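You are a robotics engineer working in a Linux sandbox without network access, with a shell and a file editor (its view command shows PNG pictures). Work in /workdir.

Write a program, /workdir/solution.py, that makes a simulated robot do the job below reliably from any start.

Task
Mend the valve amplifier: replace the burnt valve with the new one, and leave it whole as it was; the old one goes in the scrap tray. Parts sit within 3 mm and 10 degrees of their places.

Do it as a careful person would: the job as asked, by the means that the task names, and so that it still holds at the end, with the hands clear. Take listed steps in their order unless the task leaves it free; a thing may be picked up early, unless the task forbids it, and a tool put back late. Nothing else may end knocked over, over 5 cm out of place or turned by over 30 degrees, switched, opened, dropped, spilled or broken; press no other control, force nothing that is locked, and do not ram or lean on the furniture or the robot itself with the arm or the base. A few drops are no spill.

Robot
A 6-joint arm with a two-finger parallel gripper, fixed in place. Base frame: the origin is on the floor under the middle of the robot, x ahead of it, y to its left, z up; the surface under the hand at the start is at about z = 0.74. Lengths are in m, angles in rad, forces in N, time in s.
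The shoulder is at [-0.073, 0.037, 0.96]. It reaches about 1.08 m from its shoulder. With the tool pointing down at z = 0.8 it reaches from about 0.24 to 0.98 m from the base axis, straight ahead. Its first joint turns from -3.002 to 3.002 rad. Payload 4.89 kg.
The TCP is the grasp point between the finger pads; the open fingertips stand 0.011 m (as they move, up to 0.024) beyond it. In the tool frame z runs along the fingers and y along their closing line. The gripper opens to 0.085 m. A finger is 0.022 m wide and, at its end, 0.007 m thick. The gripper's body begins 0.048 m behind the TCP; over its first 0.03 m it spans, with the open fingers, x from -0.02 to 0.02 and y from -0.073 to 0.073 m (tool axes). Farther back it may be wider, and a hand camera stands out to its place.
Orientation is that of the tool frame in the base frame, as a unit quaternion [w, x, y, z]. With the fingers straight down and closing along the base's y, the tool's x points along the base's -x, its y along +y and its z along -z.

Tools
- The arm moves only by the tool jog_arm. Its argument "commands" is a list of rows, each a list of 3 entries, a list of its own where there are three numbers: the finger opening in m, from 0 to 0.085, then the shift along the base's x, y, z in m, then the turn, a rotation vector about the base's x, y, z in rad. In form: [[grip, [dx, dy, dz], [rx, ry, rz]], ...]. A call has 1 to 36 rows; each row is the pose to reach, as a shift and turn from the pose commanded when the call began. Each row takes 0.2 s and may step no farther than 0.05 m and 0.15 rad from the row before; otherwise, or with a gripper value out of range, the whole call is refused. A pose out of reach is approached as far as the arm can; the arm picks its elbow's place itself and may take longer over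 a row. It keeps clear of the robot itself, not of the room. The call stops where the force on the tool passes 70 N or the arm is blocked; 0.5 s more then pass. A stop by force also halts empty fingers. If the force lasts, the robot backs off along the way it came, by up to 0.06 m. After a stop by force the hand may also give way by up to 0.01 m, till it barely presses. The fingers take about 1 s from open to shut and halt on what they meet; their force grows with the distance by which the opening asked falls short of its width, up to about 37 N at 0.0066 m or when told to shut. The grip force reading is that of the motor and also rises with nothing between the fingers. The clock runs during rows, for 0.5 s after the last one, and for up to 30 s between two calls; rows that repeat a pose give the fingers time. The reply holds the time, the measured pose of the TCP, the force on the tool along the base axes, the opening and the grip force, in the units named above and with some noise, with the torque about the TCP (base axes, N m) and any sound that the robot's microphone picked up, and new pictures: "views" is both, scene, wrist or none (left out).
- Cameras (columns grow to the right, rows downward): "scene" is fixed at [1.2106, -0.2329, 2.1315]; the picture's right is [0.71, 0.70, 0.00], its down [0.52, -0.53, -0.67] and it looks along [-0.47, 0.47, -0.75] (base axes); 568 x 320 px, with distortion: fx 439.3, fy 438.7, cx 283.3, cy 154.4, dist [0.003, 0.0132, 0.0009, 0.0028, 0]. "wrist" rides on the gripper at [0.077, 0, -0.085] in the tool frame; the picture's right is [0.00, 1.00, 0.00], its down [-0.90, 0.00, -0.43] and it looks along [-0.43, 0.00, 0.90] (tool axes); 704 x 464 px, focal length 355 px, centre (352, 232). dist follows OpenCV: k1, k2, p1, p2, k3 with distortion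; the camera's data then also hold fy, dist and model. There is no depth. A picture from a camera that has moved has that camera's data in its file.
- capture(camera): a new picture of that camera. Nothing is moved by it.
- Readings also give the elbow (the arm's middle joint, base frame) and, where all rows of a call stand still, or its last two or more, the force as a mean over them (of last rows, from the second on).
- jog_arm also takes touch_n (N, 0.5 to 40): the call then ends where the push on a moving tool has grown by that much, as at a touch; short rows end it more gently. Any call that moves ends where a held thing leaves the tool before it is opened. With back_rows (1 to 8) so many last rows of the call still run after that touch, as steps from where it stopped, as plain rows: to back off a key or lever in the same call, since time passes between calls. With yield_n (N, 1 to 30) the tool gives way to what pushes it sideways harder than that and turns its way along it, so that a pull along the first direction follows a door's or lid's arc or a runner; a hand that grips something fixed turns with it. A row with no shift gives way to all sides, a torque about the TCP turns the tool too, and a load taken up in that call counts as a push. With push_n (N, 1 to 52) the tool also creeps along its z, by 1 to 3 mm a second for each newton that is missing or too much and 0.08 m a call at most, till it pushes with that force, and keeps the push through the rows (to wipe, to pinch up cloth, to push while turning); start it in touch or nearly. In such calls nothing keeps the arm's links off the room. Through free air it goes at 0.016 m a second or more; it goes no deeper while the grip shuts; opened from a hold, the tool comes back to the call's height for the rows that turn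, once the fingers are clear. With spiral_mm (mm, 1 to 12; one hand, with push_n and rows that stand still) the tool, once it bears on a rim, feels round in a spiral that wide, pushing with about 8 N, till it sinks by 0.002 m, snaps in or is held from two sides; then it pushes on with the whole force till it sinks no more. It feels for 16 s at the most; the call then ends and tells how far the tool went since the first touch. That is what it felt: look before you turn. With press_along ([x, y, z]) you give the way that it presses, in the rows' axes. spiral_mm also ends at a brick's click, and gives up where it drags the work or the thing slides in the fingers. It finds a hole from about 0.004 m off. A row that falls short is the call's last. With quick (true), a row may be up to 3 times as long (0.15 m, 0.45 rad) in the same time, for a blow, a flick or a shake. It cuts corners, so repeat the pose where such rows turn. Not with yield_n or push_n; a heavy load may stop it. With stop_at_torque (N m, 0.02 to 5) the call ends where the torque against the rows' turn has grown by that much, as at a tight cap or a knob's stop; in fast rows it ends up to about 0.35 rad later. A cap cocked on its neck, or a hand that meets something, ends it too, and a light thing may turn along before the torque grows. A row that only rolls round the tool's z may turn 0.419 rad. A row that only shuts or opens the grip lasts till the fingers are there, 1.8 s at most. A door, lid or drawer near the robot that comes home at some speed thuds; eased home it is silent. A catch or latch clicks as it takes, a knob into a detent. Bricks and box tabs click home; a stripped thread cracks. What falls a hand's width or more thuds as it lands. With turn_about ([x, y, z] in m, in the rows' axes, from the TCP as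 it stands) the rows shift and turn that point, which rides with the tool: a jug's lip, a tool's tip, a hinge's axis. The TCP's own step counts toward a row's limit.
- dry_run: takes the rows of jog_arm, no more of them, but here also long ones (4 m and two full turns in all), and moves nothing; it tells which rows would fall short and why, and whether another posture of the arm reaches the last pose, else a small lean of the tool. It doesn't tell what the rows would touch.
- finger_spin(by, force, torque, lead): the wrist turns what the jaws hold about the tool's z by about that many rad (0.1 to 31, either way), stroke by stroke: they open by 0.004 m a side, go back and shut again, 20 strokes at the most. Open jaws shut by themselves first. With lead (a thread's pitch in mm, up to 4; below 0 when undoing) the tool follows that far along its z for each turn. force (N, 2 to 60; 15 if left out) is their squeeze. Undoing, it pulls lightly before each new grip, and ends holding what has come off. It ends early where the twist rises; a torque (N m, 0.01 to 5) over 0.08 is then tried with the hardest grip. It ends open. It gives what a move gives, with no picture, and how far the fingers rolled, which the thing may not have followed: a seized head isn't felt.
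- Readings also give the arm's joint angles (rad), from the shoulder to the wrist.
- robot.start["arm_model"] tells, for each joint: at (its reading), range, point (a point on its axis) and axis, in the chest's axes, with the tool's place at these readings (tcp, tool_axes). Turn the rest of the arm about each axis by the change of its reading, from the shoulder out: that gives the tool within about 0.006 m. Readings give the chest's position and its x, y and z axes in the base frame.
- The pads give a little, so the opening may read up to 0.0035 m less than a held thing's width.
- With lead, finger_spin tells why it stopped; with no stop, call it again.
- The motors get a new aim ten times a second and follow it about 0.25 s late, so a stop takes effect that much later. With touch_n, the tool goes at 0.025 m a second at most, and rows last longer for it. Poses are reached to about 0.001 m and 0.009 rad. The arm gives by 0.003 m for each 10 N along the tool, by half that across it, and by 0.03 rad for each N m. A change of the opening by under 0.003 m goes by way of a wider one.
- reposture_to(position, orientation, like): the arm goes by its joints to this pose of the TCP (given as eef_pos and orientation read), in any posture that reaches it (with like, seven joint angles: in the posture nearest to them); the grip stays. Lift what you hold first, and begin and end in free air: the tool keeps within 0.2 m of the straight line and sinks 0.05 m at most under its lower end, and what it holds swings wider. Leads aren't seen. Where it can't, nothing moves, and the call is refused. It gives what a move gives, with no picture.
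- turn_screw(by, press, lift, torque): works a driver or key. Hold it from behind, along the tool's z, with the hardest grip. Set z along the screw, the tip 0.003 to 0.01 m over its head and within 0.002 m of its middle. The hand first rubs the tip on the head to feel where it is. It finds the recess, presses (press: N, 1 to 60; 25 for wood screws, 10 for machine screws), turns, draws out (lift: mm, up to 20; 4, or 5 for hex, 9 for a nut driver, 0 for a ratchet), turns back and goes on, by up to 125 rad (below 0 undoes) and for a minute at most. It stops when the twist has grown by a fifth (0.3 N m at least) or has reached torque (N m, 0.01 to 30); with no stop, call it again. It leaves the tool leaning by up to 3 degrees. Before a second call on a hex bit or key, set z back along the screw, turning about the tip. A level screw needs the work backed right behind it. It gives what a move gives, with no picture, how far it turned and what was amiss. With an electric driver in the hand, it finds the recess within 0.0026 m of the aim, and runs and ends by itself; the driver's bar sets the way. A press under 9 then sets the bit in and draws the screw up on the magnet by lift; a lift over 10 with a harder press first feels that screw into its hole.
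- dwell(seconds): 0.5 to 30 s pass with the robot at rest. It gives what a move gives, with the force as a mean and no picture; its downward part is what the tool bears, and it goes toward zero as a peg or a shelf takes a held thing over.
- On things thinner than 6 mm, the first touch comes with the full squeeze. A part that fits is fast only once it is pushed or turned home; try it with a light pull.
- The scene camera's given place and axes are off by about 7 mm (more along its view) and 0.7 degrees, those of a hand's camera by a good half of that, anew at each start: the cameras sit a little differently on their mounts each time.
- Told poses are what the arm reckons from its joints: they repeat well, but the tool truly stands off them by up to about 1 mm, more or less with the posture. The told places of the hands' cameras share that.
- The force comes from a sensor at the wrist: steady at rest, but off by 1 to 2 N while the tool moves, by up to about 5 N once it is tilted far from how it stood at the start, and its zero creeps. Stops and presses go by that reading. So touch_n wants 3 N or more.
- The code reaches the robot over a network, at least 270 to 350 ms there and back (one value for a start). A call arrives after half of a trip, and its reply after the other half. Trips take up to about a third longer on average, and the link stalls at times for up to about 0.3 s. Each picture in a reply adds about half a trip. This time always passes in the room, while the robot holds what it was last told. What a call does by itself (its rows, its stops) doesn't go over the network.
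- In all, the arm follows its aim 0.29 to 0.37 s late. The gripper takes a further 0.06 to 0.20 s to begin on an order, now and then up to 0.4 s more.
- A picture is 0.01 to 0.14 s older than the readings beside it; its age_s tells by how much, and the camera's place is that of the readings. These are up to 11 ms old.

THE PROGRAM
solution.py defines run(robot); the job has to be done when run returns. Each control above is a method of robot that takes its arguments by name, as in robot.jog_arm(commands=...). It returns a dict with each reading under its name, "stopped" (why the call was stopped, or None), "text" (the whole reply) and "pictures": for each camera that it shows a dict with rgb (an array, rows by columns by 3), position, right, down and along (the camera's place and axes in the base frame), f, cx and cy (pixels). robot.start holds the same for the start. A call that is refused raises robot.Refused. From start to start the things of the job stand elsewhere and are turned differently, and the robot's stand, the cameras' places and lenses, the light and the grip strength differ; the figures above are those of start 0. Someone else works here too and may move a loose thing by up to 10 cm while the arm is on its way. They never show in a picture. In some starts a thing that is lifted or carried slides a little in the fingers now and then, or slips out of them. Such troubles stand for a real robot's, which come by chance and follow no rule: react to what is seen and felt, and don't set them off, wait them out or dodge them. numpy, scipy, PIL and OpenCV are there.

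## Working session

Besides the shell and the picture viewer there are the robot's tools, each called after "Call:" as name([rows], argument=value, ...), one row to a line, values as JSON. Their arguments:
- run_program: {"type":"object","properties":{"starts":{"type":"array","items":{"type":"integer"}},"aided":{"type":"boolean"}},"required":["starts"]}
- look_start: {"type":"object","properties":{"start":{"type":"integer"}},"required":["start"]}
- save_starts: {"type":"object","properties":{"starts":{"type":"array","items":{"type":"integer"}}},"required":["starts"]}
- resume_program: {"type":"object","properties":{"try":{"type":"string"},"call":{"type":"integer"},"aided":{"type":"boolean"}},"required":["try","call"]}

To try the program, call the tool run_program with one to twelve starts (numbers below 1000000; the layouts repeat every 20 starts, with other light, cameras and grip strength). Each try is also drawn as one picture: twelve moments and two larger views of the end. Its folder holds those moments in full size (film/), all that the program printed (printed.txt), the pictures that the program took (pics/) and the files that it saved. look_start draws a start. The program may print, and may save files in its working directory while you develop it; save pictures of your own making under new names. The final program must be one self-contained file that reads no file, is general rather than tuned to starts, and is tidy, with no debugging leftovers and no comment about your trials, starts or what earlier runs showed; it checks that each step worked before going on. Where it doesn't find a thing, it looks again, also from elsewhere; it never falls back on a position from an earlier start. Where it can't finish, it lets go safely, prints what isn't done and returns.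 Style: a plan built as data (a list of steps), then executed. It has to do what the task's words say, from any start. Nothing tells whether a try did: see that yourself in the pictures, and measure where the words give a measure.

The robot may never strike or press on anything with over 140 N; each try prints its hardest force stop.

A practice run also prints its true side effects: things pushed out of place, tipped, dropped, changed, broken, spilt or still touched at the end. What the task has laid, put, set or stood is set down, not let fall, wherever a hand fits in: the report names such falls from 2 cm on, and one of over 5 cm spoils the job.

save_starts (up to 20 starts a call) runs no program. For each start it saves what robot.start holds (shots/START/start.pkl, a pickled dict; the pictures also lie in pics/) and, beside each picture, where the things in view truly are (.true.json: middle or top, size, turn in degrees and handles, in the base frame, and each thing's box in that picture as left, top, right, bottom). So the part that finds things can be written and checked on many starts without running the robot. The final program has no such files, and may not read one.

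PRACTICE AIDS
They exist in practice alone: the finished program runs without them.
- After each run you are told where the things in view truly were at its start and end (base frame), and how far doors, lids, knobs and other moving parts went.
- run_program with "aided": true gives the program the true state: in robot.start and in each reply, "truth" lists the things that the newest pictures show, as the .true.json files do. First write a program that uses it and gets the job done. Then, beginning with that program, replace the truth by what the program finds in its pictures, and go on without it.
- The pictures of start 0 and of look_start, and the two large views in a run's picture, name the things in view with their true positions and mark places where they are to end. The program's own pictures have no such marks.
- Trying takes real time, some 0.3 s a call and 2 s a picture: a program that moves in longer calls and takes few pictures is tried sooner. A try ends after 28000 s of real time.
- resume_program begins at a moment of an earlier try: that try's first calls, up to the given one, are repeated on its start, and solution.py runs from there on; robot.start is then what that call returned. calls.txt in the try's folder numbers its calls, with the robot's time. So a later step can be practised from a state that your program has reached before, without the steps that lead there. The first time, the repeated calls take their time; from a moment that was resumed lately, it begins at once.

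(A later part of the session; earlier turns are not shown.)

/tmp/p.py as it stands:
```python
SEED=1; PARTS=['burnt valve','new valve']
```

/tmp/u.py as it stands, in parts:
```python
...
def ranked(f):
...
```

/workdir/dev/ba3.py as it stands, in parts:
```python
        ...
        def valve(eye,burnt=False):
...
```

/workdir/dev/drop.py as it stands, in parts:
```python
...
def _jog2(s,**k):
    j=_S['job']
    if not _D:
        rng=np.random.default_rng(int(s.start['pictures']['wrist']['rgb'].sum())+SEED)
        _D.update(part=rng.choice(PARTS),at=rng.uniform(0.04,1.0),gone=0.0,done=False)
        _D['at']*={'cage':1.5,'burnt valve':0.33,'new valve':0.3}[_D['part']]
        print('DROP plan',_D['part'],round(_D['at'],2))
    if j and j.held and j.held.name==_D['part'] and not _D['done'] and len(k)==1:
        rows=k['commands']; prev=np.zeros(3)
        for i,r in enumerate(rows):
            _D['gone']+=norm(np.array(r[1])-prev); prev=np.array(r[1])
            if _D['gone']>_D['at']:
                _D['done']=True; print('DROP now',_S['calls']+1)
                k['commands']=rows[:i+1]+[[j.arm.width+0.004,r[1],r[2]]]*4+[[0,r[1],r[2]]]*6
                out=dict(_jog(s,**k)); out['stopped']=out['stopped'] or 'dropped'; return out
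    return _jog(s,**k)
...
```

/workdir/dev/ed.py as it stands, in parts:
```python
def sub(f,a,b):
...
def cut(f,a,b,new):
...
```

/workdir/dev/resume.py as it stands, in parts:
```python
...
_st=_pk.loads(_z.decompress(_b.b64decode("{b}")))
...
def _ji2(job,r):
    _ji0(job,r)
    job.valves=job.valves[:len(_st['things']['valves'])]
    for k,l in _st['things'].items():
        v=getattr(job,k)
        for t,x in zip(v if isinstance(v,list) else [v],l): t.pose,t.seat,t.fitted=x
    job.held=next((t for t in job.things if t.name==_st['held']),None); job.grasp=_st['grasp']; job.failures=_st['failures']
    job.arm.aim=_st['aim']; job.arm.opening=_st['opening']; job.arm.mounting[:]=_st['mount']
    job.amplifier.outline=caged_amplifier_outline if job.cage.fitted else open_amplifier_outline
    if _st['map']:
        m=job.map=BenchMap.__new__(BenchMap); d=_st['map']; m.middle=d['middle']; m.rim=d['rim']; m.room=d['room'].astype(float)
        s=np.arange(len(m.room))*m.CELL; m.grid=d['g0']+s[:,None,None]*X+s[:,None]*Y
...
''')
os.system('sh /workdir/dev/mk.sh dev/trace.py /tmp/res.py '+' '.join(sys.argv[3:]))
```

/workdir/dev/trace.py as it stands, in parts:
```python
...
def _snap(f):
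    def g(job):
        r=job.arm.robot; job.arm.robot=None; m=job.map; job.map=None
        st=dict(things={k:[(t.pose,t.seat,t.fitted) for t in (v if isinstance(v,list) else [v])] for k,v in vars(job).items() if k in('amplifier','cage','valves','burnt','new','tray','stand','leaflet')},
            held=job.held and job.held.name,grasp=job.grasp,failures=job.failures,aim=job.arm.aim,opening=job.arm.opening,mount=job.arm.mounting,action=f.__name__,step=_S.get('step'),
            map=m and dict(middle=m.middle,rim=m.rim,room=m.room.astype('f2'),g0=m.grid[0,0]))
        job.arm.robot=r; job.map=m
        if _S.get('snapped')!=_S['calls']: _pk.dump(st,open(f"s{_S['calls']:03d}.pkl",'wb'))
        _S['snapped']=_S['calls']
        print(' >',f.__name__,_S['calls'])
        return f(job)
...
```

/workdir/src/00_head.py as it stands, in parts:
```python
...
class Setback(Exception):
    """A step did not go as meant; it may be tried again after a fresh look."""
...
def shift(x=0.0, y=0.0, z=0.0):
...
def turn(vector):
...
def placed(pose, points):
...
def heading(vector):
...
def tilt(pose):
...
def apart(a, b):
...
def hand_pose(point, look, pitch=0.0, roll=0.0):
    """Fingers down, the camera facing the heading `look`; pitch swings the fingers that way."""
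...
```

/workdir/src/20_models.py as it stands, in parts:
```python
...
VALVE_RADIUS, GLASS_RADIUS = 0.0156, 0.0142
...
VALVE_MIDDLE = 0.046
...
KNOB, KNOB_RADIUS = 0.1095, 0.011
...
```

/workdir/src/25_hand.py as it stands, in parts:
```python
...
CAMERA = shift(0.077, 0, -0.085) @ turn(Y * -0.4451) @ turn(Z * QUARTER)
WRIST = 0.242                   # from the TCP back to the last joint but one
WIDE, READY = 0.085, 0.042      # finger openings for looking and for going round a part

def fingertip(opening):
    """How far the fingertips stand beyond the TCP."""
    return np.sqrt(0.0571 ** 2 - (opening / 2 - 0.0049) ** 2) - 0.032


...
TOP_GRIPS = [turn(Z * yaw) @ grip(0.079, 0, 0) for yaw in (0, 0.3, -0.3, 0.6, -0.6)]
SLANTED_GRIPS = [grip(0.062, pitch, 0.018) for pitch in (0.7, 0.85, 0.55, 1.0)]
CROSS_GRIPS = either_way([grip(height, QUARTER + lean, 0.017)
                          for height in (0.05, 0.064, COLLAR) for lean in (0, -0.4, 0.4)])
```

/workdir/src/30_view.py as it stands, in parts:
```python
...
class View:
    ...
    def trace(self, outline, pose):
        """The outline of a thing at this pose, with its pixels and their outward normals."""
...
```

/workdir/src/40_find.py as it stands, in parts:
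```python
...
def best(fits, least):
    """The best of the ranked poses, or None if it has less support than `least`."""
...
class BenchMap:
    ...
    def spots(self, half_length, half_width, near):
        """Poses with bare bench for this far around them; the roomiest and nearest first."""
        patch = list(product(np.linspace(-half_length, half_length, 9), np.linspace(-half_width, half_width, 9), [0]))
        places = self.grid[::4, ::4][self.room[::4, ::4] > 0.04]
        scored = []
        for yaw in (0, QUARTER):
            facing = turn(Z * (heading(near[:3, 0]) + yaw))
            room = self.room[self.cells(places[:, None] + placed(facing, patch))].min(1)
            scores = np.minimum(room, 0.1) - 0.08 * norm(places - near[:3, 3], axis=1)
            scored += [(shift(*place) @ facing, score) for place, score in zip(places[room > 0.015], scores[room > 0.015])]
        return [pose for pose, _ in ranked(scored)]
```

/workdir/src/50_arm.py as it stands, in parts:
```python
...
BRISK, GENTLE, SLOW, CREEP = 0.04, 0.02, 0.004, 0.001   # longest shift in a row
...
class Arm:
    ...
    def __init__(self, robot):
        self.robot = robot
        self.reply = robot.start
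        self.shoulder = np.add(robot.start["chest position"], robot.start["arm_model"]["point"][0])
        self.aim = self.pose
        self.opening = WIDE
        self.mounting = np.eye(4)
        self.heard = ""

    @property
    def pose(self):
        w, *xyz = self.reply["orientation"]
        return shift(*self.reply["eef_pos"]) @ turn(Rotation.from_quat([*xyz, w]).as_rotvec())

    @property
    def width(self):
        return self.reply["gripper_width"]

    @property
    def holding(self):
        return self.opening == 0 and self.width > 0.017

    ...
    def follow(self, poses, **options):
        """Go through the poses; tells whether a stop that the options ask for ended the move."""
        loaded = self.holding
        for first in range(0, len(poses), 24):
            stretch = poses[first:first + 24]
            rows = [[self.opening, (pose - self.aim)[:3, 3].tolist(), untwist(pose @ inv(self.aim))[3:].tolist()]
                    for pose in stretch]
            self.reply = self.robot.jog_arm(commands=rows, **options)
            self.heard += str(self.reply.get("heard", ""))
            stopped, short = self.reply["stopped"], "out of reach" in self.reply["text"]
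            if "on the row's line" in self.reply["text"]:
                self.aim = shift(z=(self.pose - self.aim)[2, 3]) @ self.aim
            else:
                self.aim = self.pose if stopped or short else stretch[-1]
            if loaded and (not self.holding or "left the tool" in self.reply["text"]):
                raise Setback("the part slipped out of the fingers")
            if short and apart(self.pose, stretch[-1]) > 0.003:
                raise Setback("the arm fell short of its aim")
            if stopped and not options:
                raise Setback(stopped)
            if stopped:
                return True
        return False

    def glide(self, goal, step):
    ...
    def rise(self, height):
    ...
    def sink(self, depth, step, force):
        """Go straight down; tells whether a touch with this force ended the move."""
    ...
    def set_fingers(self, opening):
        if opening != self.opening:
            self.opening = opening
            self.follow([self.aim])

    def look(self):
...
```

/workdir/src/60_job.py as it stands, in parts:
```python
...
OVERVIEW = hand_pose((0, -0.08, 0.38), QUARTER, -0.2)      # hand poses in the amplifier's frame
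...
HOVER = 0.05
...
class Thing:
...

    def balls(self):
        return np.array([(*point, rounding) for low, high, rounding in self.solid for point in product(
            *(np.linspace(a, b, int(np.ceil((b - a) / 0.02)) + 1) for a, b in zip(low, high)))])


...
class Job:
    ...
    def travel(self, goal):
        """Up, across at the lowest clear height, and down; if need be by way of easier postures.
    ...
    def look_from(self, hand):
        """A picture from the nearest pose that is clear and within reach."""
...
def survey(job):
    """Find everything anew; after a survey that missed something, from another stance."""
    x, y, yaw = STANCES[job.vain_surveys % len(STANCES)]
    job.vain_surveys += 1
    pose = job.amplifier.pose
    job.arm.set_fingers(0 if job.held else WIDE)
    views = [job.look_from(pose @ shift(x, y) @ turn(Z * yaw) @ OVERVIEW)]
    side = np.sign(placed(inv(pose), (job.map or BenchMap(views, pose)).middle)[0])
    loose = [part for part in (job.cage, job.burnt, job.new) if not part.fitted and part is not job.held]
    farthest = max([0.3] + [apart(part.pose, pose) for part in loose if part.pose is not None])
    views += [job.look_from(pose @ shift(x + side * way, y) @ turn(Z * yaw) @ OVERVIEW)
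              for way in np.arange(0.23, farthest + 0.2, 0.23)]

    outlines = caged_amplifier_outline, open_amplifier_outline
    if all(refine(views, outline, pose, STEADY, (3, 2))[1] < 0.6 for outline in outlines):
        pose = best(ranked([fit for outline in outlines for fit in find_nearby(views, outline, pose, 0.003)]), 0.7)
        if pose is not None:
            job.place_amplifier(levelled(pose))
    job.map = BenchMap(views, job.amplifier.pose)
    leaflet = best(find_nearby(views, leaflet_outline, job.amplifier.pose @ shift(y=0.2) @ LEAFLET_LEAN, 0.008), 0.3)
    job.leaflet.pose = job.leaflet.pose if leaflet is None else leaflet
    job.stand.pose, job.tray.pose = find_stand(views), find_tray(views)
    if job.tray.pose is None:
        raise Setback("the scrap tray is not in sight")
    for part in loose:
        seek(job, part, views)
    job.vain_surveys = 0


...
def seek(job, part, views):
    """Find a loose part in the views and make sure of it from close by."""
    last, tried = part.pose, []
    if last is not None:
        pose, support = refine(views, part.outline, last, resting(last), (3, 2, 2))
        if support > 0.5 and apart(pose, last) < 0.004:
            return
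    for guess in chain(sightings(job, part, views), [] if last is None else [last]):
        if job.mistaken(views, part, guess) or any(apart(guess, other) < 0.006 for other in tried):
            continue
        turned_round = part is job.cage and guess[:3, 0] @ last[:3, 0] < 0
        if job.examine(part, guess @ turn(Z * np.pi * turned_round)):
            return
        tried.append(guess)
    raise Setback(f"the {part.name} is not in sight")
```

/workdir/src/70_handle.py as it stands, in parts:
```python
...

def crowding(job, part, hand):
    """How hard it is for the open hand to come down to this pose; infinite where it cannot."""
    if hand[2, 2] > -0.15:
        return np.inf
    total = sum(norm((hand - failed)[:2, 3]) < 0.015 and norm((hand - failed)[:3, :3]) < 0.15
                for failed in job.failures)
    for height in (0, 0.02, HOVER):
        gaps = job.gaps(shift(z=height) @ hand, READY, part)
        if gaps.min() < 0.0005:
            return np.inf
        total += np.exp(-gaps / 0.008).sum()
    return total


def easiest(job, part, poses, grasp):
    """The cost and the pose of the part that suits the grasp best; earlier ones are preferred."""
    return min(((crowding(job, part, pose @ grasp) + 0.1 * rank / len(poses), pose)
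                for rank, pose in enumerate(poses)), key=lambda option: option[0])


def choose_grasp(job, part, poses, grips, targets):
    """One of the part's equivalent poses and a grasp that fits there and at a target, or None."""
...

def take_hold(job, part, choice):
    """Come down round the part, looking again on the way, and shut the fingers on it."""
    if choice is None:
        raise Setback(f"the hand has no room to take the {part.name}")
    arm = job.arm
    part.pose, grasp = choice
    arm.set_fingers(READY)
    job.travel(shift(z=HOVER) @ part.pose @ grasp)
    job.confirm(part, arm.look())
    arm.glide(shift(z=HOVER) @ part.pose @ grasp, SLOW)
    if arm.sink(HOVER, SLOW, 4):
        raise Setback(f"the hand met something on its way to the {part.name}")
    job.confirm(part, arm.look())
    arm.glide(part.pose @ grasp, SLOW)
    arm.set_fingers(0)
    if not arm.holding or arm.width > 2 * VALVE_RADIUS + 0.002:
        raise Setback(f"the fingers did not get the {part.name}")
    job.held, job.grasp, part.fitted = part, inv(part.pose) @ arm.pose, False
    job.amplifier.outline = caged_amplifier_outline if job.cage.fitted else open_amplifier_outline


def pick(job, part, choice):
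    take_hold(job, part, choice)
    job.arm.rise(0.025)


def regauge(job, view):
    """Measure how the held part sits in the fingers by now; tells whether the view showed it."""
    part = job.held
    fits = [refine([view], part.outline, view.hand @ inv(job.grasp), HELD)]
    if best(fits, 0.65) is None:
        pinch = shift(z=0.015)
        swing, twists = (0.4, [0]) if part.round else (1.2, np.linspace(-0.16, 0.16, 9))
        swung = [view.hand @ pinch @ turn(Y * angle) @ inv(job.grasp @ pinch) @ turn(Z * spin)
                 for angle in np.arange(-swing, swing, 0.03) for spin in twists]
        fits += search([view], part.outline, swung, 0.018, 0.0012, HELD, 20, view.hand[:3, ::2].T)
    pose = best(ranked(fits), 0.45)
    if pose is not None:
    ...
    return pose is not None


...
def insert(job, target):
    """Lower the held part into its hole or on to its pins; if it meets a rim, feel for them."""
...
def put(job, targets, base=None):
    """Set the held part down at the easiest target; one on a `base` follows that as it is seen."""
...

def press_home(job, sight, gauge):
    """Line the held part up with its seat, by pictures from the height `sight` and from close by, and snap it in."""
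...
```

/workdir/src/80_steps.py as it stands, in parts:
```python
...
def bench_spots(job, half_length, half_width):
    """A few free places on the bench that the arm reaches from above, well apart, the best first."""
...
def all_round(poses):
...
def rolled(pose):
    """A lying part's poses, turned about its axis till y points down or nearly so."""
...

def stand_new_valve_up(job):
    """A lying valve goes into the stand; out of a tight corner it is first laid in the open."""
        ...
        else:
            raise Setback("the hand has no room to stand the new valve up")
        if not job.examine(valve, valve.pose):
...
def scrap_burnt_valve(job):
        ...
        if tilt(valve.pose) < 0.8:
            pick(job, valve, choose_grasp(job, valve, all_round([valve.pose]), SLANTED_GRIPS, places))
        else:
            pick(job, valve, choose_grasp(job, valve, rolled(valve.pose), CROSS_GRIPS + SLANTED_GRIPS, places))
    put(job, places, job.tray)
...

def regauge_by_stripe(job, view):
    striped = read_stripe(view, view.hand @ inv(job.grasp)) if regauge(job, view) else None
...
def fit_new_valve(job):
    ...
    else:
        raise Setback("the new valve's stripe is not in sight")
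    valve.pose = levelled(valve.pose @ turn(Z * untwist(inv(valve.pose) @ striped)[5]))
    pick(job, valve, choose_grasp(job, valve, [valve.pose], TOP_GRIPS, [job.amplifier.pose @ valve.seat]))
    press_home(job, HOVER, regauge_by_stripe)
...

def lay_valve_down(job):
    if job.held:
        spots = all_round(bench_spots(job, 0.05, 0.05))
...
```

View /tmp/a.png

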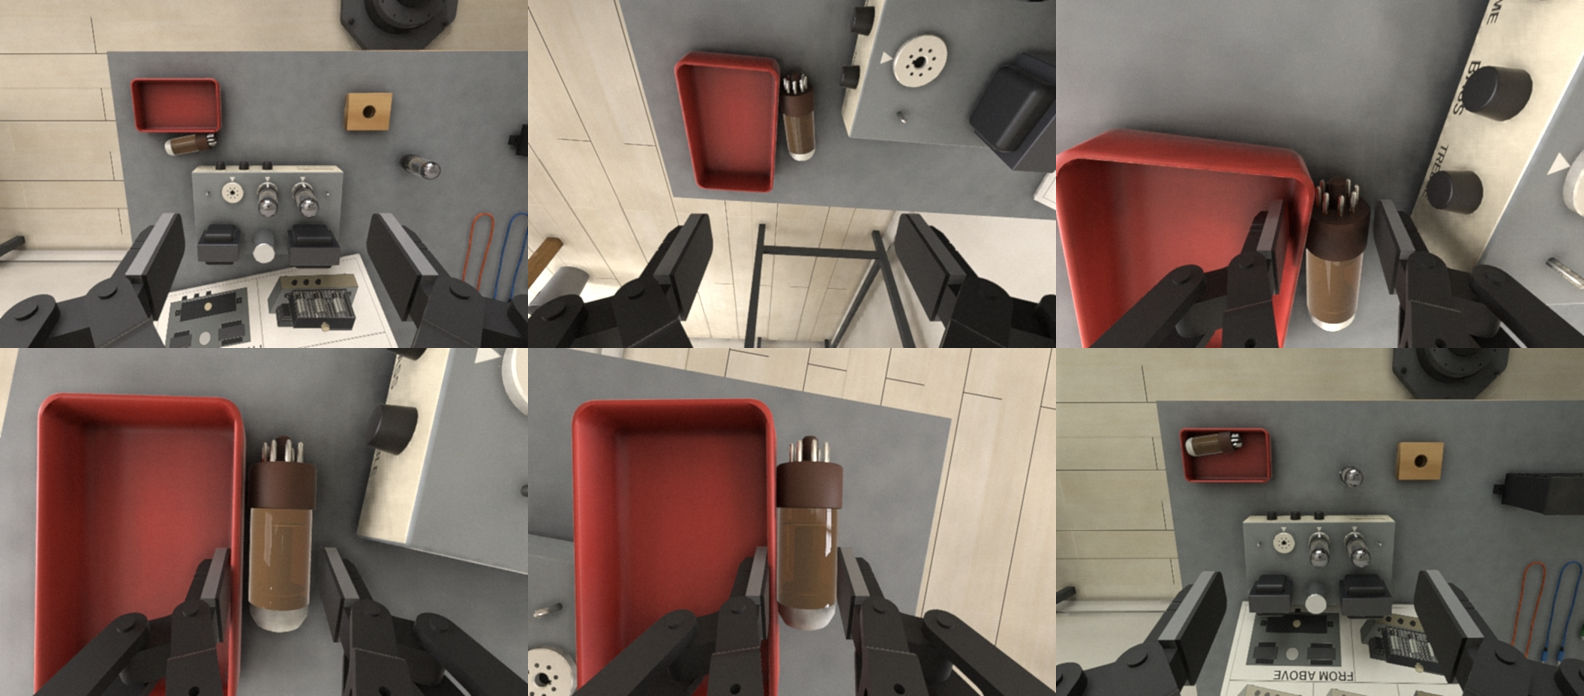

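```bash
cd /workdir && cat runs/01[1249]_*/printed.txt runs/020_*/printed.txt | grep -o ' w 0.0[0-3][0-9]* [0-9.]*' | awk '$3>10{printf "%.4f\n",$2}' | sort | uniq -c | awk '{printf "%s:%s ",$2,$1}'; echo; for r in 122 125 133; do echo == $r; awk '/DROP now/{f=1} f' runs/020_start$r/printed.txt | awk '/STEP press/{exit} 1' | grep 'pic [0-9]* [a-z]\|choose\|Setback\|regauge\|thud\|left t' | cut -c1-170; done
```

```text
0.0212:30 0.0213:10 0.0215:48 0.0216:95 0.0218:34 0.0219:46 0.0220:474 0.0221:157 0.0283:164 0.0284:30 0.0285:38 0.0287:103 0.0288:399 0.0289:239 0.0291:15 0.0293:16 0.0312:11 0.0315:2 0.0316:36 0.0320:61 0.0348:1 
== 122
   jog 88 t 212.1 15  [476.1, 572.4, 954.3, 105.8, -0.1, -0.1] w 0.0 26.6 F [-0.35, -0.29, -0.04] thud 
Setback (press the new valve home, stripe to the arrow): the part slipped out of the fingers.
   pic 93 valve [0.521, 0.514, 0.756] 39.0 92
  choose new valve None 0.0
  choose new valve None 0.0
  choose new valve ([505.2, 530.9, 773.1, 128.7, -2.3, -5.7], [-0.0, -17.0, 23.0, -90.0, -90.0, 0.0]) 0.7
   pic 118 valve [-0.301, 0.539, 0.783] -179.0 96
  fit regauge valve 0.79 [-301.5, 494.0, 785.7, -94.6, -0.4, -0.8] d [-0.2, -0.2, -0.7, -3.0, 0.0, -0.8]
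   pic 126 valve [-0.302, 0.54, 0.755] -179.0 92
  choose new valve ([-303.3, 571.2, 765.5, 90.3, -51.6, 0.0], [-0.0, -11.6, 75.8, 90.0, 40.1, 0.0]) 0.1
   pic 144 valve [0.309, 0.49, 0.856] 168.0 0
  fit regauge valve 0.75 [307.1, 492.4, 810.3, 2.2, 0.8, -0.3] d [-0.8, 1.5, 0.1, 2.1, 0.8, -0.5]
   pic 152 valve [0.31, 0.489, 0.796] 169.0 0
  choose new valve ([309.2, 489.6, 829.2, -100.1, 0.0, 0.0], [0.0, 0.0, 79.0, 90.0, 0.0, 0.0]) 0.0
   pic 175 valve [0.538, 0.62, 0.881] -1.0 0
  fit regauge valve 0.83 [536.7, 621.1, 836.6, 1.0, 0.1, 0.0] d [0.0, 0.2, 1.1, 0.8, -0.0, -0.2]
   pic 178 valve [0.537, 0.621, 0.857] 0.0 1
  fit regauge valve 0.69 [536.3, 620.7, 812.4, -0.3, 0.1, -0.0] d [-0.0, 0.4, -1.1, -0.2, 0.0, 0.0]
   pic 187 valve [0.538, 0.62, 0.832] 0.0 0
== 125
   jog 112 t 313.1 14  [579.7, 454.5, 944.1, 62.3, 0.1, -0.1] w 0.0 29.4 F [0.02, -0.37, 0.15] thud 
Setback (press the new valve home, stripe to the arrow): the part slipped out of the fingers.
   pic 117 valve [0.53, 0.477, 0.756] -176.0 92
  choose new valve None 0.0
  choose new valve None 0.0
  choose new valve ([550.6, 466.6, 774.3, 159.9, 2.3, -5.7], [-0.0, -17.0, 23.0, 90.0, 90.0, 0.0]) 1.0
Setback (press the new valve home, stripe to the arrow): the part slipped out of the fingers.
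   pic 140 valve [0.532, 0.416, 0.755] 38.0 92 | burnt valve [0.646, 0.439, 0.76] -173.0 92 | scrap [0.646, 0.426, 0.744] 95.0 None
  choose new valve None 0.0
  choose new valve None 0.0
  choose new valve ([548.4, 398.2, 772.9, 133.7, 2.4, 0.0], [-0.0, -17.0, 23.0, 90.0, 90.0, 0.0]) 1.1
   pic 165 valve [-0.13, 0.488, 0.785] -14.0 100
  fit regauge valve 0.47 [-128.4, 443.7, 787.6, -91.8, 0.0, 0.1] d [-0.2, -0.5, 1.6, -0.2, 0.1, 0.1]
   pic 172 valve [-0.129, 0.487, 0.755] -3.0 92
  choose new valve ([-127.8, 518.0, 766.9, 89.6, -51.6, -0.0], [-0.0, -11.6, 75.8, 90.0, 40.1, 0.0]) 0.1
   pic 189 valve [0.461, 0.439, 0.856] 55.0 1
  fit regauge valve 0.59 [460.8, 440.7, 810.6, 2.1, 0.8, -1.3] d [-1.2, 1.8, 0.7, 2.0, 0.8, -0.2]
   pic 198 valve [0.459, 0.44, 0.796] 56.0 0
  choose new valve ([460.0, 439.2, 829.3, 144.4, 0.0, 0.0], [0.0, 0.0, 79.0, 90.0, 0.0, 0.0]) 0.0
   pic 216 valve [0.689, 0.571, 0.882] 3.0 0
  fit regauge valve 0.76 [690.8, 569.7, 838.5, 0.5, -0.1, -0.0] d [0.5, 1.1, 1.4, 0.6, 0.1, -0.1]
   pic 219 valve [0.69, 0.57, 0.859] 0.0 1
  fit regauge valve 0.77 [690.8, 569.2, 814.5, -0.4, -0.2, 0.1] d [0.0, 0.2, -0.9, -0.2, -0.1, -0.2]
   pic 228 valve [0.688, 0.57, 0.832] 0.0 0
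== 133
Setback (press the new valve home, stripe to the arrow): the part slipped out of the fingers.
   pic 95 valve [0.335, 0.493, 0.786] 67.0 0
  choose new valve ([335.9, 492.7, 819.1, 155.3, -0.0, 0.0], [0.0, 0.0, 79.0, 90.0, 0.0, 0.0]) 0.0
   pic 120 valve [0.589, 0.521, 0.882] 2.0 0
  fit regauge valve 0.83 [589.7, 520.8, 837.4, 0.5, 0.4, 0.3] d [-0.3, 1.0, 1.3, 0.5, 0.4, 0.0]
   pic 123 valve [0.589, 0.521, 0.857] 0.0 1
  fit regauge valve 0.76 [590.3, 519.7, 813.2, -0.2, -0.1, 0.5] d [0.0, 0.1, -0.9, -0.3, -0.0, -0.0]
   pic 133 valve [0.588, 0.52, 0.832] 0.0 0
```

```bash
cd /workdir && python3 - <<'E'
import sys; sys.path.insert(0,'dev')
from ed import *
# survey: fixed three views; seek adds two over the last known place
sub('src/60_job.py','''    loose = [part for part in (job.cage, job.burnt, job.new) if not part.fitted and part is not job.held]
    farthest = max([0.3] + [apart(part.pose, pose) for part in loose if part.pose is not None])
    views += [job.look_from(pose @ shift(x + side * way, y) @ turn(Z * yaw) @ OVERVIEW)
              for way in np.arange(0.23, farthest + 0.2, 0.23)]
''','''    views += [job.look_from(pose @ shift(x + side * way, y) @ turn(Z * yaw) @ OVERVIEW) for way in (0.22, 0.46)]
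''')
sub('src/60_job.py','''    for part in loose:
        seek(job, part, views)
''','''    for part in (job.cage, job.burnt, job.new):
        if not part.fitted and part is not job.held:
            seek(job, part, views)
''')
sub('src/60_job.py','''        if support > 0.5 and apart(pose, last) < 0.004:
            return
''','''        if support > 0.5 and apart(pose, last) < 0.004:
            return
        over = shift(*(last - job.amplifier.pose)[:2, 3]) @ job.amplifier.pose
        views = views + [job.look_from(over @ shift(x, 0, -0.08) @ OVERVIEW) for x in (-0.08, 0.08)]
''')
sub('src/60_job.py','''    """Find a loose part in the views and make sure of it from close by."""''','''    """Find a loose part in the views, or round its last place, and make sure of it from close by."""''')
sub('src/60_job.py','''    def balls(self):
''','''    def width(self, grasp):
        """How wide it is where this grasp pinches it."""
        if not self.round:
            return 2 * KNOB_RADIUS
        return 2 * (VALVE_RADIUS if (grasp @ PINCH)[2, 3] < VALVE_MIDDLE else GLASS_RADIUS)

    def balls(self):
''')
sub('src/25_hand.py','''WRIST = 0.242 ''','''PINCH = shift(z=0.015)          # where the pads bear on a part
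WRIST = 0.242 ''')
sub('src/70_handle.py','''        pinch = shift(z=0.015)
''','')
sub('src/70_handle.py','view.hand @ pinch @ turn(Y * angle) @ inv(job.grasp @ pinch)','view.hand @ PINCH @ turn(Y * angle) @ inv(job.grasp @ PINCH)')
sub('src/70_handle.py','if not arm.holding or arm.width > 2 * VALVE_RADIUS + 0.002:','if abs(arm.width - part.width(grasp)) > 0.002:')
cut('src/70_handle.py','def crowding','def easiest','''def crowding(job, part, hand, opening=READY):
    """How hard it is for the hand to come down to this pose and shut there; infinite where it cannot."""
    if hand[2, 2] > -0.15:
        return np.inf
    total = sum(norm((hand - failed)[:2, 3]) < 0.015 and norm((hand - failed)[:3, :3]) < 0.15
                for failed in job.failures)
    for height, width in ((0, 0.72 * opening), (0, opening), (0.02, opening), (HOVER, opening)):
        gaps = job.gaps(shift(z=height) @ hand, width, part)
        if gaps.min() < 0.0005:
            return np.inf
        total += np.exp(-gaps / 0.008).sum()
    return total


''')
sub('src/40_find.py','scores = np.minimum(room, 0.1) - 0.08','scores = np.minimum(room, half_length) - 0.08')
E
grep -n "def bench_spots" -A 32 src/80_steps.py | head -5; python3 -c "
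exec(open('/workdir/dev/lib.py').read())
print([fingertip(o) for o in (0,0.004,0.01,0.03,0.042)])"
```

```text
3:def bench_spots(job, half_length, half_width):
4-    """A few free places on the bench that the arm reaches from above, well apart, the best first."""
5-    chosen = []
6-    for spot in job.map.spots(half_length, half_width, job.amplifier.pose):
7-        reach = norm((spot[:3, 3] - job.arm.shoulder)[:2])
[np.float64(0.024889366317441076), np.float64(0.02502630971753301), np.float64(0.025099912434258596), np.float64(0.024199644126987135), np.float64(0.022783209106440626)]
```

```bash
cd /workdir && python3 - <<'E'
import sys; sys.path.insert(0,'dev')
from ed import *
s=open('src/80_steps.py').read()
i=s.index('def bench_spots'); j=s.index('def stand_new_valve_up')
helpers=s[i:j]
open('src/80_steps.py','w').write(s[:i]+s[j:])
sub('src/70_handle.py','def crowding(',helpers+'def crowding(')
sub('src/70_handle.py','''def take_hold(job, part, choice):
    """Come down round the part, looking again on the way, and shut the fingers on it."""''','''def pick(job, part, choice):
    """Come down round the part, looking again on the way, shut the fingers on it and lift it."""''')
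cut('src/70_handle.py','''

def pick(job, part, choice):
    take_hold''','def regauge','''    arm.rise(0.025)


''')
sub('src/70_handle.py','def press_home','''def roll_clear(job, valve):
    """With shut fingers, roll a lying valve a little away from what it lies against."""
    over = placed(valve.pose, Z * 0.055) + Z * (GLASS_RADIUS + fingertip(0))
    strokes = []
    for side, lead, half in product((1, -1), (0, 0.003), (0, np.pi)):
        way = side * np.cross(Z, valve.pose[:3, 2])
        ends = [hand_pose(over + way * gone, heading(way) + half) for gone in (lead, 0.021 - lead)]
        strokes.append((ends, -lead * 300 - sum(crowding(job, valve, end, 0) for end in ends)))
    ends = best(ranked(strokes), -100)
    if ends is not None:
        job.arm.set_fingers(0)
        job.travel(shift(z=0.02) @ ends[0])
        if job.arm.sink(0.026, CREEP, 4):
            job.arm.glide(ends[1] @ inv(ends[0]) @ job.arm.aim, SLOW)
        job.arm.rise(HOVER)


def make_room(job, valve, trouble):
    """Bring a valve that the hand cannot deal with into the open; the step then begins anew."""
    if tilt(valve.pose) > 1.2:
        roll_clear(job, valve)
    else:
        spots = all_round(bench_spots(job, 0.05, 0.05))
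        pick(job, valve, choose_grasp(job, valve, all_round([valve.pose]), TOP_GRIPS + SLANTED_GRIPS, spots))
        put(job, spots)
    raise Setback(trouble)


def pick_valve(job, valve, poses, grips, targets):
    choice = choose_grasp(job, valve, poses, grips, targets)
    if choice is None:
        make_room(job, valve, f"the hand had no room to take the {valve.name}")
    pick(job, valve, choice)


def press_home''')
sub('src/80_steps.py','''            raise Setback("the hand has no room to stand the new valve up")''','''            lay_valve_down(job)
            make_room(job, valve, "the hand had no room to stand the new valve up")''')
sub('src/80_steps.py','pick(job, valve, choose_grasp(job, valve, all_round([valve.pose]), SLANTED_GRIPS, places))','pick_valve(job, valve, all_round([valve.pose]), SLANTED_GRIPS, places)')
sub('src/80_steps.py','pick(job, valve, choose_grasp(job, valve, rolled(valve.pose), CROSS_GRIPS + SLANTED_GRIPS, places))','pick_valve(job, valve, rolled(valve.pose), CROSS_GRIPS + SLANTED_GRIPS, places)')
sub('src/80_steps.py','pick(job, valve, choose_grasp(job, valve, [valve.pose], TOP_GRIPS, [job.amplifier.pose @ valve.seat]))','pick_valve(job, valve, [valve.pose], TOP_GRIPS, [job.amplifier.pose @ valve.seat])')
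sub('src/80_steps.py','''raise Setback("the new valve's stripe is not in sight")''','''make_room(job, valve, "the new valve's stripe was not in sight")''')
sub('dev/trace.py',"failures=job.failures,","failures=job.failures,brown=job.brown,")
sub('dev/resume.py',"job.failures=_st['failures']","job.failures=_st['failures']; job.brown=_st.get('brown',75)")
E
sed -n '/^def pick(/,/^def regauge/p' src/70_handle.py; python3 dev/resume.py 020_start128 60
```

```text
def pick(job, part, choice):
    """Come down round the part, looking again on the way, shut the fingers on it and lift it."""
    if choice is None:
        raise Setback(f"the hand has no room to take the {part.name}")
    arm = job.arm
    part.pose, grasp = choice
    arm.set_fingers(READY)
    job.travel(shift(z=HOVER) @ part.pose @ grasp)
    job.confirm(part, arm.look())
    arm.glide(shift(z=HOVER) @ part.pose @ grasp, SLOW)
    if arm.sink(HOVER, SLOW, 4):
        raise Setback(f"the hand met something on its way to the {part.name}")
    job.confirm(part, arm.look())
    arm.glide(part.pose @ grasp, SLOW)
    arm.set_fingers(0)
    if abs(arm.width - part.width(grasp)) > 0.002:
        raise Setback(f"the fingers did not get the {part.name}")
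    job.held, job.grasp, part.fitted = part, inv(part.pose) @ arm.pose, False
    job.amplifier.outline = caged_amplifier_outline if job.cage.fitted else open_amplifier_outline
    arm.rise(0.025)


def regauge(job, view):
1632 solution.py
```

Call:
resume_program(try="020_start128", call=60, aided=true)

```text
start 128: the program ran to its end; ended at 400 s after 99 calls; force stops 0; side effects: va burnt was dropped, not set down; picture: runs/021_start128/film.png
truly, at the start (base frame, m): valve middle [0.472, 0.57, 0.832], turned 0.0 degrees; valve middle [0.53, 0.57, 0.832], turned 0.0 degrees; valve middle [0.279, 0.527, 0.786], turned -175.0 degrees; valve cage middle [0.53, 0.57, 0.854], turned 0.0 degrees; burnt valve middle [0.588, 0.57, 0.832], turned 0.0 degrees; scrap top [0.68, 0.43, 0.744], turned 0.0 degrees
truly, at the end (base frame, m): valve middle [0.472, 0.57, 0.832], turned 0.0 degrees; valve middle [0.53, 0.57, 0.832], turned 0.0 degrees; valve middle [0.279, 0.527, 0.786], turned -175.0 degrees; valve cage middle [-0.01, 0.489, 0.798], turned 0.0 degrees; burnt valve middle [0.663, 0.494, 0.756], turned 104.0 degrees; scrap top [0.68, 0.43, 0.744], turned 0.0 degrees; blue power lead middle [0.04, 0.722, 0.742]
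```

```bash
cd /workdir && cat > dev/log.sh <<'E'
# log.sh RUN FROM TO N
awk "/$2/{f=1} f" /workdir/runs/$1/printed.txt | awk "/$3/{print;exit} 1" | grep -v '^   jog.*w 0.08\|amplifier\|leaflet\|search stand\|search tray\|^  search [a-z_]* [0-9]\{1,3\} \|park_cage\|back_off\|seek cage\|pic [0-9]* $' | cut -c1-160 | head -${4:-50}
E
sh dev/log.sh 021_start128 survey 'STEP' 40
```

```text
 > survey 60
   pic 63 valve [0.279, 0.527, 0.786] -175.0 0 | valve cage [-0.01, 0.489, 0.798] 0.0 0 | burnt valve [0.663, 0.494, 0.756] 104.0 92 | scrap [0.68, 0.43, 0.744]
  fit seek burnt_valve 0.07 [631.0, 457.2, 821.9, -46.2, 7.2, -21.4] d [-0.9, 0.0, -0.8, -0.0, -2.5, -0.0]
  fit <genexpr> burnt_valve 0.57 [618.3, 483.3, 757.7, -75.7, 62.1, -60.6] d [1.4, 0.1, -0.1, -0.0, -0.7, 0.0]
  fit <genexpr> burnt_valve 0.62 [618.6, 483.6, 756.8, -76.0, 62.1, -60.5] d [1.2, 1.0, 0.3, -0.2, -0.8, -0.1]
  fit seek valve 0.57 [280.1, 526.6, 740.1, 0.0, 0.0, -0.8] d [0.1, -0.1, 0.0, -0.0, 0.0, -0.3]
 > scrap_burnt_valve 76
  choose burnt valve None 0.1
   jog 77 t 198.8 1  [663.7, 460.3, 923.6, 90.7, 14.3, 0.1] w 0.0 24.4 F [-0.11, 1.09, -0.43]  
Setback (lay the burnt valve in the scrap tray): the part slipped out of the fingers.
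   jog 78 t 200.7 1  [663.7, 460.3, 923.6, 90.7, 14.3, 0.1] w 0.0421 0.0 F [-0.08, 1.08, -0.37]  
 > survey 78
  fit seek burnt_valve 0.62 [617.9, 484.8, 757.7, -75.5, 62.5, -61.0] d [-1.5, 0.0, -0.1, -0.0, 0.5, 0.0]
  fit seek valve 0.59 [280.2, 526.8, 740.1, 0.0, 0.0, -0.7] d [0.1, 0.1, 0.0, 0.0, 0.0, -0.2]
 > scrap_burnt_valve 85
  choose burnt valve None 0.1
   jog 86 t 219.1 1  [70.7, 488.0, 1119.3, 90.0, -11.5, -0.0] w 0.0 23.6 F [0.83, -0.51, -0.22]  
Setback (lay the burnt valve in the scrap tray): the part slipped out of the fingers.
   jog 87 t 220.9 1  [70.7, 488.0, 1119.3, 90.0, -11.5, -0.0] w 0.0424 0.1 F [0.78, -0.46, -0.21]  
 > survey 87
  fit seek burnt_valve 0.65 [617.9, 484.5, 757.7, -75.6, 62.3, -60.8] d [-1.3, 0.0, -0.2, -0.0, 0.3, -0.0]
  fit seek valve 0.57 [280.0, 526.4, 740.1, 0.0, 0.0, -0.7] d [-0.0, -0.3, -0.0, 0.0, 0.0, -0.2]
 > scrap_burnt_valve 94
  choose burnt valve None 0.1
   jog 95 t 241.2 1  [71.1, 487.8, 1119.3, 90.0, -11.5, -0.0] w 0.0 26.9 F [1.09, -0.27, -0.14]  
Setback (lay the burnt valve in the scrap tray): the part slipped out of the fingers.
   jog 96 t 243.4 1  [71.1, 487.8, 1119.3, 90.0, -11.5, -0.0] w 0.0421 0.1 F [1.06, -0.28, -0.1]  
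 > survey 96
  fit seek burnt_valve 0.59 [617.9, 484.9, 757.7, -75.5, 62.6, -61.1] d [-1.7, 0.0, -0.1, -0.0, 0.7, 0.0]
  fit seek valve 0.58 [280.1, 526.6, 740.1, 0.0, 0.0, -0.7] d [0.1, -0.0, 0.0, 0.0, 0.0, -0.2]
 > scrap_burnt_valve 103
  choose burnt valve None 0.1
   jog 104 t 263.7 1  [71.0, 487.6, 1118.9, 90.0, -11.5, -0.0] w 0.0 26.0 F [0.87, -0.7, -0.39]  
Setback (lay the burnt valve in the scrap tray): the part slipped out of the fingers.
   jog 105 t 265.6 1  [71.0, 487.6, 1118.9, 90.0, -11.5, -0.0] w 0.0421 0.1 F [0.92, -0.64, -0.3]  
 > survey 105
  fit seek burnt_valve 0.59 [617.9, 484.7, 757.7, -75.5, 62.6, -61.1] d [-1.5, 0.0, -0.1, -0.0, 0.7, 0.0]
  fit seek valve 0.57 [280.2, 526.8, 740.1, 0.0, 0.0, -0.7] d [0.1, 0.1, 0.0, 0.0, 0.0, -0.2]
 > scrap_burnt_valve 112
  choose burnt valve None 0.1
```

```bash
cd /workdir && python3 - <<'E'
import sys; sys.path.insert(0,'dev')
from ed import *
sub('src/50_arm.py','''    @property
    def holding(self):
        return self.opening == 0 and self.width > 0.017

''','')
sub('src/50_arm.py','''        self.opening = WIDE
''','''        self.opening = WIDE
        self.holding = False
''')
sub('src/50_arm.py','''        loaded = self.holding
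''','')
sub('src/50_arm.py','''            if loaded and (not self.holding or "left the tool" in self.reply["text"]):
''','''            if self.holding and (self.width < EMPTY or "left the tool" in self.reply["text"]):
                self.holding = self.width > EMPTY
''')
sub('src/50_arm.py','''            self.opening = opening
            self.follow([self.aim])
''','''            self.opening, self.holding = opening, False
            self.follow([self.aim])
            self.holding = opening == 0 and self.width > EMPTY
''')
sub('src/25_hand.py','''


def fingertip''','''
EMPTY = 0.017                   # fingers that shut farther than this hold nothing


def fingertip''')
E
python3 dev/resume.py 020_start128 60
```

```text
1631 solution.py
```

Call:
resume_program(try="020_start128", call=60, aided=true)

```text
start 128: the program ran to its end; ended at 538 s after 149 calls; force stops 0; side effects: none; picture: runs/022_start128/film.png
truly, at the start (base frame, m): valve middle [0.472, 0.57, 0.832], turned 0.0 degrees; valve middle [0.53, 0.57, 0.832], turned 0.0 degrees; valve middle [0.279, 0.527, 0.786], turned -175.0 degrees; valve cage middle [0.53, 0.57, 0.854], turned 0.0 degrees; burnt valve middle [0.588, 0.57, 0.832], turned 0.0 degrees; scrap top [0.68, 0.43, 0.744], turned 0.0 degrees
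truly, at the end (base frame, m): valve middle [0.472, 0.57, 0.832], turned 0.0 degrees; valve middle [0.53, 0.57, 0.832], turned 0.0 degrees; valve middle [0.588, 0.57, 0.832], turned 0.0 degrees; valve cage middle [0.53, 0.57, 0.854], turned 0.0 degrees; burnt valve middle [0.666, 0.429, 0.759], turned -90.0 degrees; scrap top [0.68, 0.43, 0.744], turned 0.0 degrees; scrap tray middle [0.68, 0.43, 0.756], turned 0.0 degrees; amplifier chassis middle [0.53, 0.603, 0.799], turned 0.0 degrees; valve stand middle [0.36, 0.44, 0.752], turned 0.0 degrees
```

```bash
cd /workdir && sh dev/log.sh 022_start128 scrap_burnt 'STEP' 60
```

```text
 > scrap_burnt_valve 76
  choose burnt valve None 0.1
   jog 77 t 199.8 1  [663.9, 460.0, 923.5, 90.7, 14.1, 0.1] w 0.0 24.2 F [-0.15, 1.16, -0.31]  
   jog 78 t 202.1 6  [672.1, 493.2, 815.3, 100.8, 0.1, -0.1] w 0.0 24.6 F [0.5, 0.3, 0.0]  
   jog 79 t 208.0 24 4 [672.0, 493.8, 793.3, 100.8, 0.1, -0.1] w 0.0 24.4 F [0.0, 0.0, 2.8]  
   jog 80 t 209.8 3 4 [672.0, 493.8, 793.3, 100.8, 0.1, -0.1] w 0.0 24.3 F [0.3, 0.2, 1.1]  stopped in row 3: the force on the tool 
   jog 81 t 212.1 6  [668.7, 514.3, 793.0, 100.8, 0.1, -0.1] w 0.0 24.8 F [0.3, 0.0, -0.3]  
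   jog 82 t 215.8 13  [668.2, 514.2, 843.1, 100.8, 0.1, -0.1] w 0.0 24.1 F [0.3, 0.3, -0.6]  
Setback (lay the burnt valve in the scrap tray): the hand had no room to take the burnt valve.
   jog 83 t 217.7 1  [668.1, 514.3, 842.8, 100.9, -0.3, 0.0] w 0.0421 0.0 F [0.3, 0.16, -0.31]  
 > survey 83
   pic 86 burnt valve [0.662, 0.498, 0.755] 109.0 92
  fit seek burnt_valve 0.5 [617.6, 485.7, 757.7, -76.3, 60.9, -58.9] d [-2.5, 0.0, -0.4, 0.0, -1.9, -0.0]
   pic 99 valve [0.279, 0.527, 0.786] -175.0 0
  fit <genexpr> burnt_valve 0.64 [617.7, 488.0, 757.7, -75.3, 62.6, -60.6] d [0.6, 0.1, 0.4, -0.0, -0.4, 0.0]
  fit <genexpr> burnt_valve 0.66 [617.8, 488.2, 757.1, -75.7, 62.8, -60.6] d [0.5, 0.8, 0.5, -0.4, -0.3, -0.2]
  fit seek valve 0.57 [280.1, 526.7, 740.1, 0.0, 0.0, -0.7] d [0.1, 0.1, 0.0, 0.0, 0.0, -0.2]
 > scrap_burnt_valve 99
  choose burnt valve None 0.1
   jog 100 t 264.5 1  [662.7, 463.8, 923.4, 90.8, 14.2, 0.1] w 0.0 23.9 F [-0.23, 1.3, -0.65]  
   jog 101 t 270.5 24  [668.4, 483.9, 859.2, -9.7, 5.9, 0.1] w 0.0 23.7 F [0.3, -0.1, 0.0]  
   jog 102 t 275.4 19  [671.7, 497.5, 815.0, -79.6, 0.1, 0.1] w 0.0 24.3 F [0.1, 0.1, 0.0]  
   jog 103 t 281.3 24 4 [671.9, 497.8, 792.5, -79.6, 0.0, 0.2] w 0.0 23.8 F [-0.2, 0.0, 2.7]  
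   jog 104 t 283.1 3 4 [671.9, 497.8, 792.5, -79.6, 0.2, -0.0] w 0.0 24.3 F [0.5, -0.2, 0.6]  stopped in row 3: the force on the tool 
   jog 105 t 285.4 6  [667.9, 517.9, 793.2, -79.4, 0.1, 0.1] w 0.0 23.7 F [0.4, 0.1, 1.1]  
   jog 106 t 289.1 13  [667.8, 517.9, 842.8, -79.6, 0.1, 0.1] w 0.0 24.3 F [0.1, 0.0, -0.7]  
Setback (lay the burnt valve in the scrap tray): the hand had no room to take the burnt valve.
   jog 107 t 291.0 1  [667.8, 518.0, 842.7, -79.6, 0.1, 0.1] w 0.0424 0.0 F [0.16, 0.13, -0.66]  
 > survey 107
   pic 111 burnt valve [0.658, 0.521, 0.756] -83.0 92
  fit seek burnt_valve 0.23 [616.7, 484.6, 757.7, -75.5, 62.3, -60.4] d [3.2, 0.0, -1.6, -0.0, -0.4, -0.0]
   pic 124 valve [0.279, 0.527, 0.786] -175.0 0
  fit <genexpr> burnt_valve 0.46 [612.7, 517.4, 757.8, -72.8, 67.1, -65.2] d [3.2, 0.1, 0.3, -0.0, -2.3, -0.0]
  fit <genexpr> burnt_valve 0.59 [613.8, 517.2, 750.8, -70.3, 63.8, -66.6] d [3.5, 7.0, 1.7, 3.8, -2.9, -0.1]
  fit seek valve 0.59 [280.2, 526.6, 740.1, 0.0, 0.0, -0.7] d [0.2, -0.0, 0.0, 0.0, 0.0, -0.2]
 > scrap_burnt_valve 124
  choose burnt valve ([683.5, 523.5, 769.0, 5.2, -20.8, -0.0], [-0.0, -15.7, 70.6, 90.0, 67.1, -0.0]) 0.1
   jog 125 t 345.0 1  [660.1, 489.6, 923.3, 92.9, 14.1, -0.0] w 0.0421 0.2 F [-0.34, 1.45, -0.52]  
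   jog 126 t 351.0 24  [681.5, 520.7, 835.9, 11.3, -18.6, 0.2] w 0.0421 0.0 F [1.4, 0.4, 0.1]  
   jog 127 t 353.0 5  [683.4, 523.0, 829.1, 5.2, -20.7, 0.2] w 0.0421 0.1 F [1.5, 0.6, -0.2]  
   jog 128 t 354.3 1  [683.5, 522.7, 818.8, 5.2, -20.7, 0.2] w 0.0421 0.1 F [1.7, 0.4, -0.2]  
  fit confirm burnt_valve 0.64 [613.3, 515.8, 750.8, -70.5, 63.3, -65.7] d [1.4, 0.0, -0.6, 0.0, -0.9, -0.0]
  fit confirm burnt_valve 0.54 [613.2, 516.9, 750.8, -70.1, 64.0, -66.4] d [0.2, 0.0, -0.6, -0.0, 0.0, 0.0]
   jog 130 t 356.2 1  [683.3, 522.3, 819.0, 6.1, -20.8, 0.1] w 0.0421 0.1 F [1.7, 0.5, 0.1]  
   jog 131 t 359.8 13 4 [683.2, 522.3, 768.7, 6.1, -20.8, 0.1] w 0.0421 0.1 F [1.6, 0.2, 0.2]  
  fit confirm burnt_valve 0.65 [613.3, 515.8, 750.7, -70.5, 63.3, -65.7] d [-0.1, 0.0, 0.0, -0.0, -0.0, 0.0]
  fit confirm burnt_valve 0.65 [613.3, 515.8, 750.7, -70.5, 63.3, -65.7] d [-0.1, 0.0, 0.0, -0.0, -0.0, 0.0]
   jog 133 t 361.7 1  [683.2, 522.3, 768.7, 6.1, -20.8, 0.1] w 0.0421 0.1 F [1.4, 0.3, 0.1]  
   jog 134 t 363.3 1  [683.3, 522.3, 768.9, 6.1, -20.8, 0.1] w 0.0289 32.5 F [1.66, 0.29, 0.22]  
   jog 135 t 365.8 7  [685.1, 522.3, 794.7, 6.1, -20.7, 0.1] w 0.0289 32.9 F [6.8, -0.6, 0.5]  
   jog 136 t 367.7 4  [683.3, 522.6, 843.2, 5.9, -20.8, -0.1] w 0.0289 32.8 F [1.3, 0.2, -1.3]  
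   jog 137 t 369.6 4  [688.7, 476.7, 833.8, 3.0, -22.5, 0.4] w 0.0289 33.1 F [1.3, 0.5, -0.7]  
   jog 138 t 371.5 4  [691.8, 428.2, 833.7, -0.9, -24.6, 0.4] w 0.0289 33.1 F [1.5, 0.9, -0.9]  
   pic 139 burnt valve [0.665, 0.429, 0.822] -93.0 96
  fit regauge burnt_valve 0.66 [620.0, 428.3, 820.3, -70.6, 71.4, -68.6] d [1.6, -0.4, 0.2, -0.4, -0.3, -0.3]
  fit confirm tray 0.41 [678.5, 430.4, 740.0, -0.0, -0.0, 0.6] d [0.1, -0.1, 0.0, 0.0, 0.0, 1.3]
  fit confirm tray 0.74 [678.5, 428.5, 739.9, -0.0, -0.0, 0.2] d [0.2, -2.0, -0.1, -0.0, -0.0, 0.9]
   jog 140 t 373.5 1  [691.5, 428.4, 833.5, 0.1, -24.2, 0.2] w 0.0289 32.8 F [1.8, 0.5, -0.8]  
   jog 141 t 377.2 13 4 [691.4, 428.4, 781.5, 0.1, -24.2, 0.2] w 0.0289 32.9 F [1.4, 0.5, -0.5]  
   jog 142 t 380.7 17 3 [691.5, 428.3, 773.4, 0.1, -24.1, 0.2] w 0.0289 32.3 F [1.8, 0.7, 0.4]  stopped in row 13: the force on the tool
```

```bash
cd /workdir && python3 - <<'E'
import sys; sys.path.insert(0,'dev')
from ed import *
sub('src/70_handle.py','''            job.arm.glide(ends[1] @ inv(ends[0])''','''            job.arm.rise(-0.001)
            job.arm.glide(ends[1] @ inv(ends[0])''')
sub('dev/drop.py',"{'cage':1.5,'burnt valve':0.33,'new valve':0.3}","{'cage':1.4,'burnt valve':0.16,'new valve':0.28}")
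E
echo "SEED=2; PARTS=['burnt valve','new valve','cage']" > /tmp/p.py; sh dev/mk.sh dev/trace.py /tmp/p.py dev/drop.py
```

```text
1631 solution.py
```

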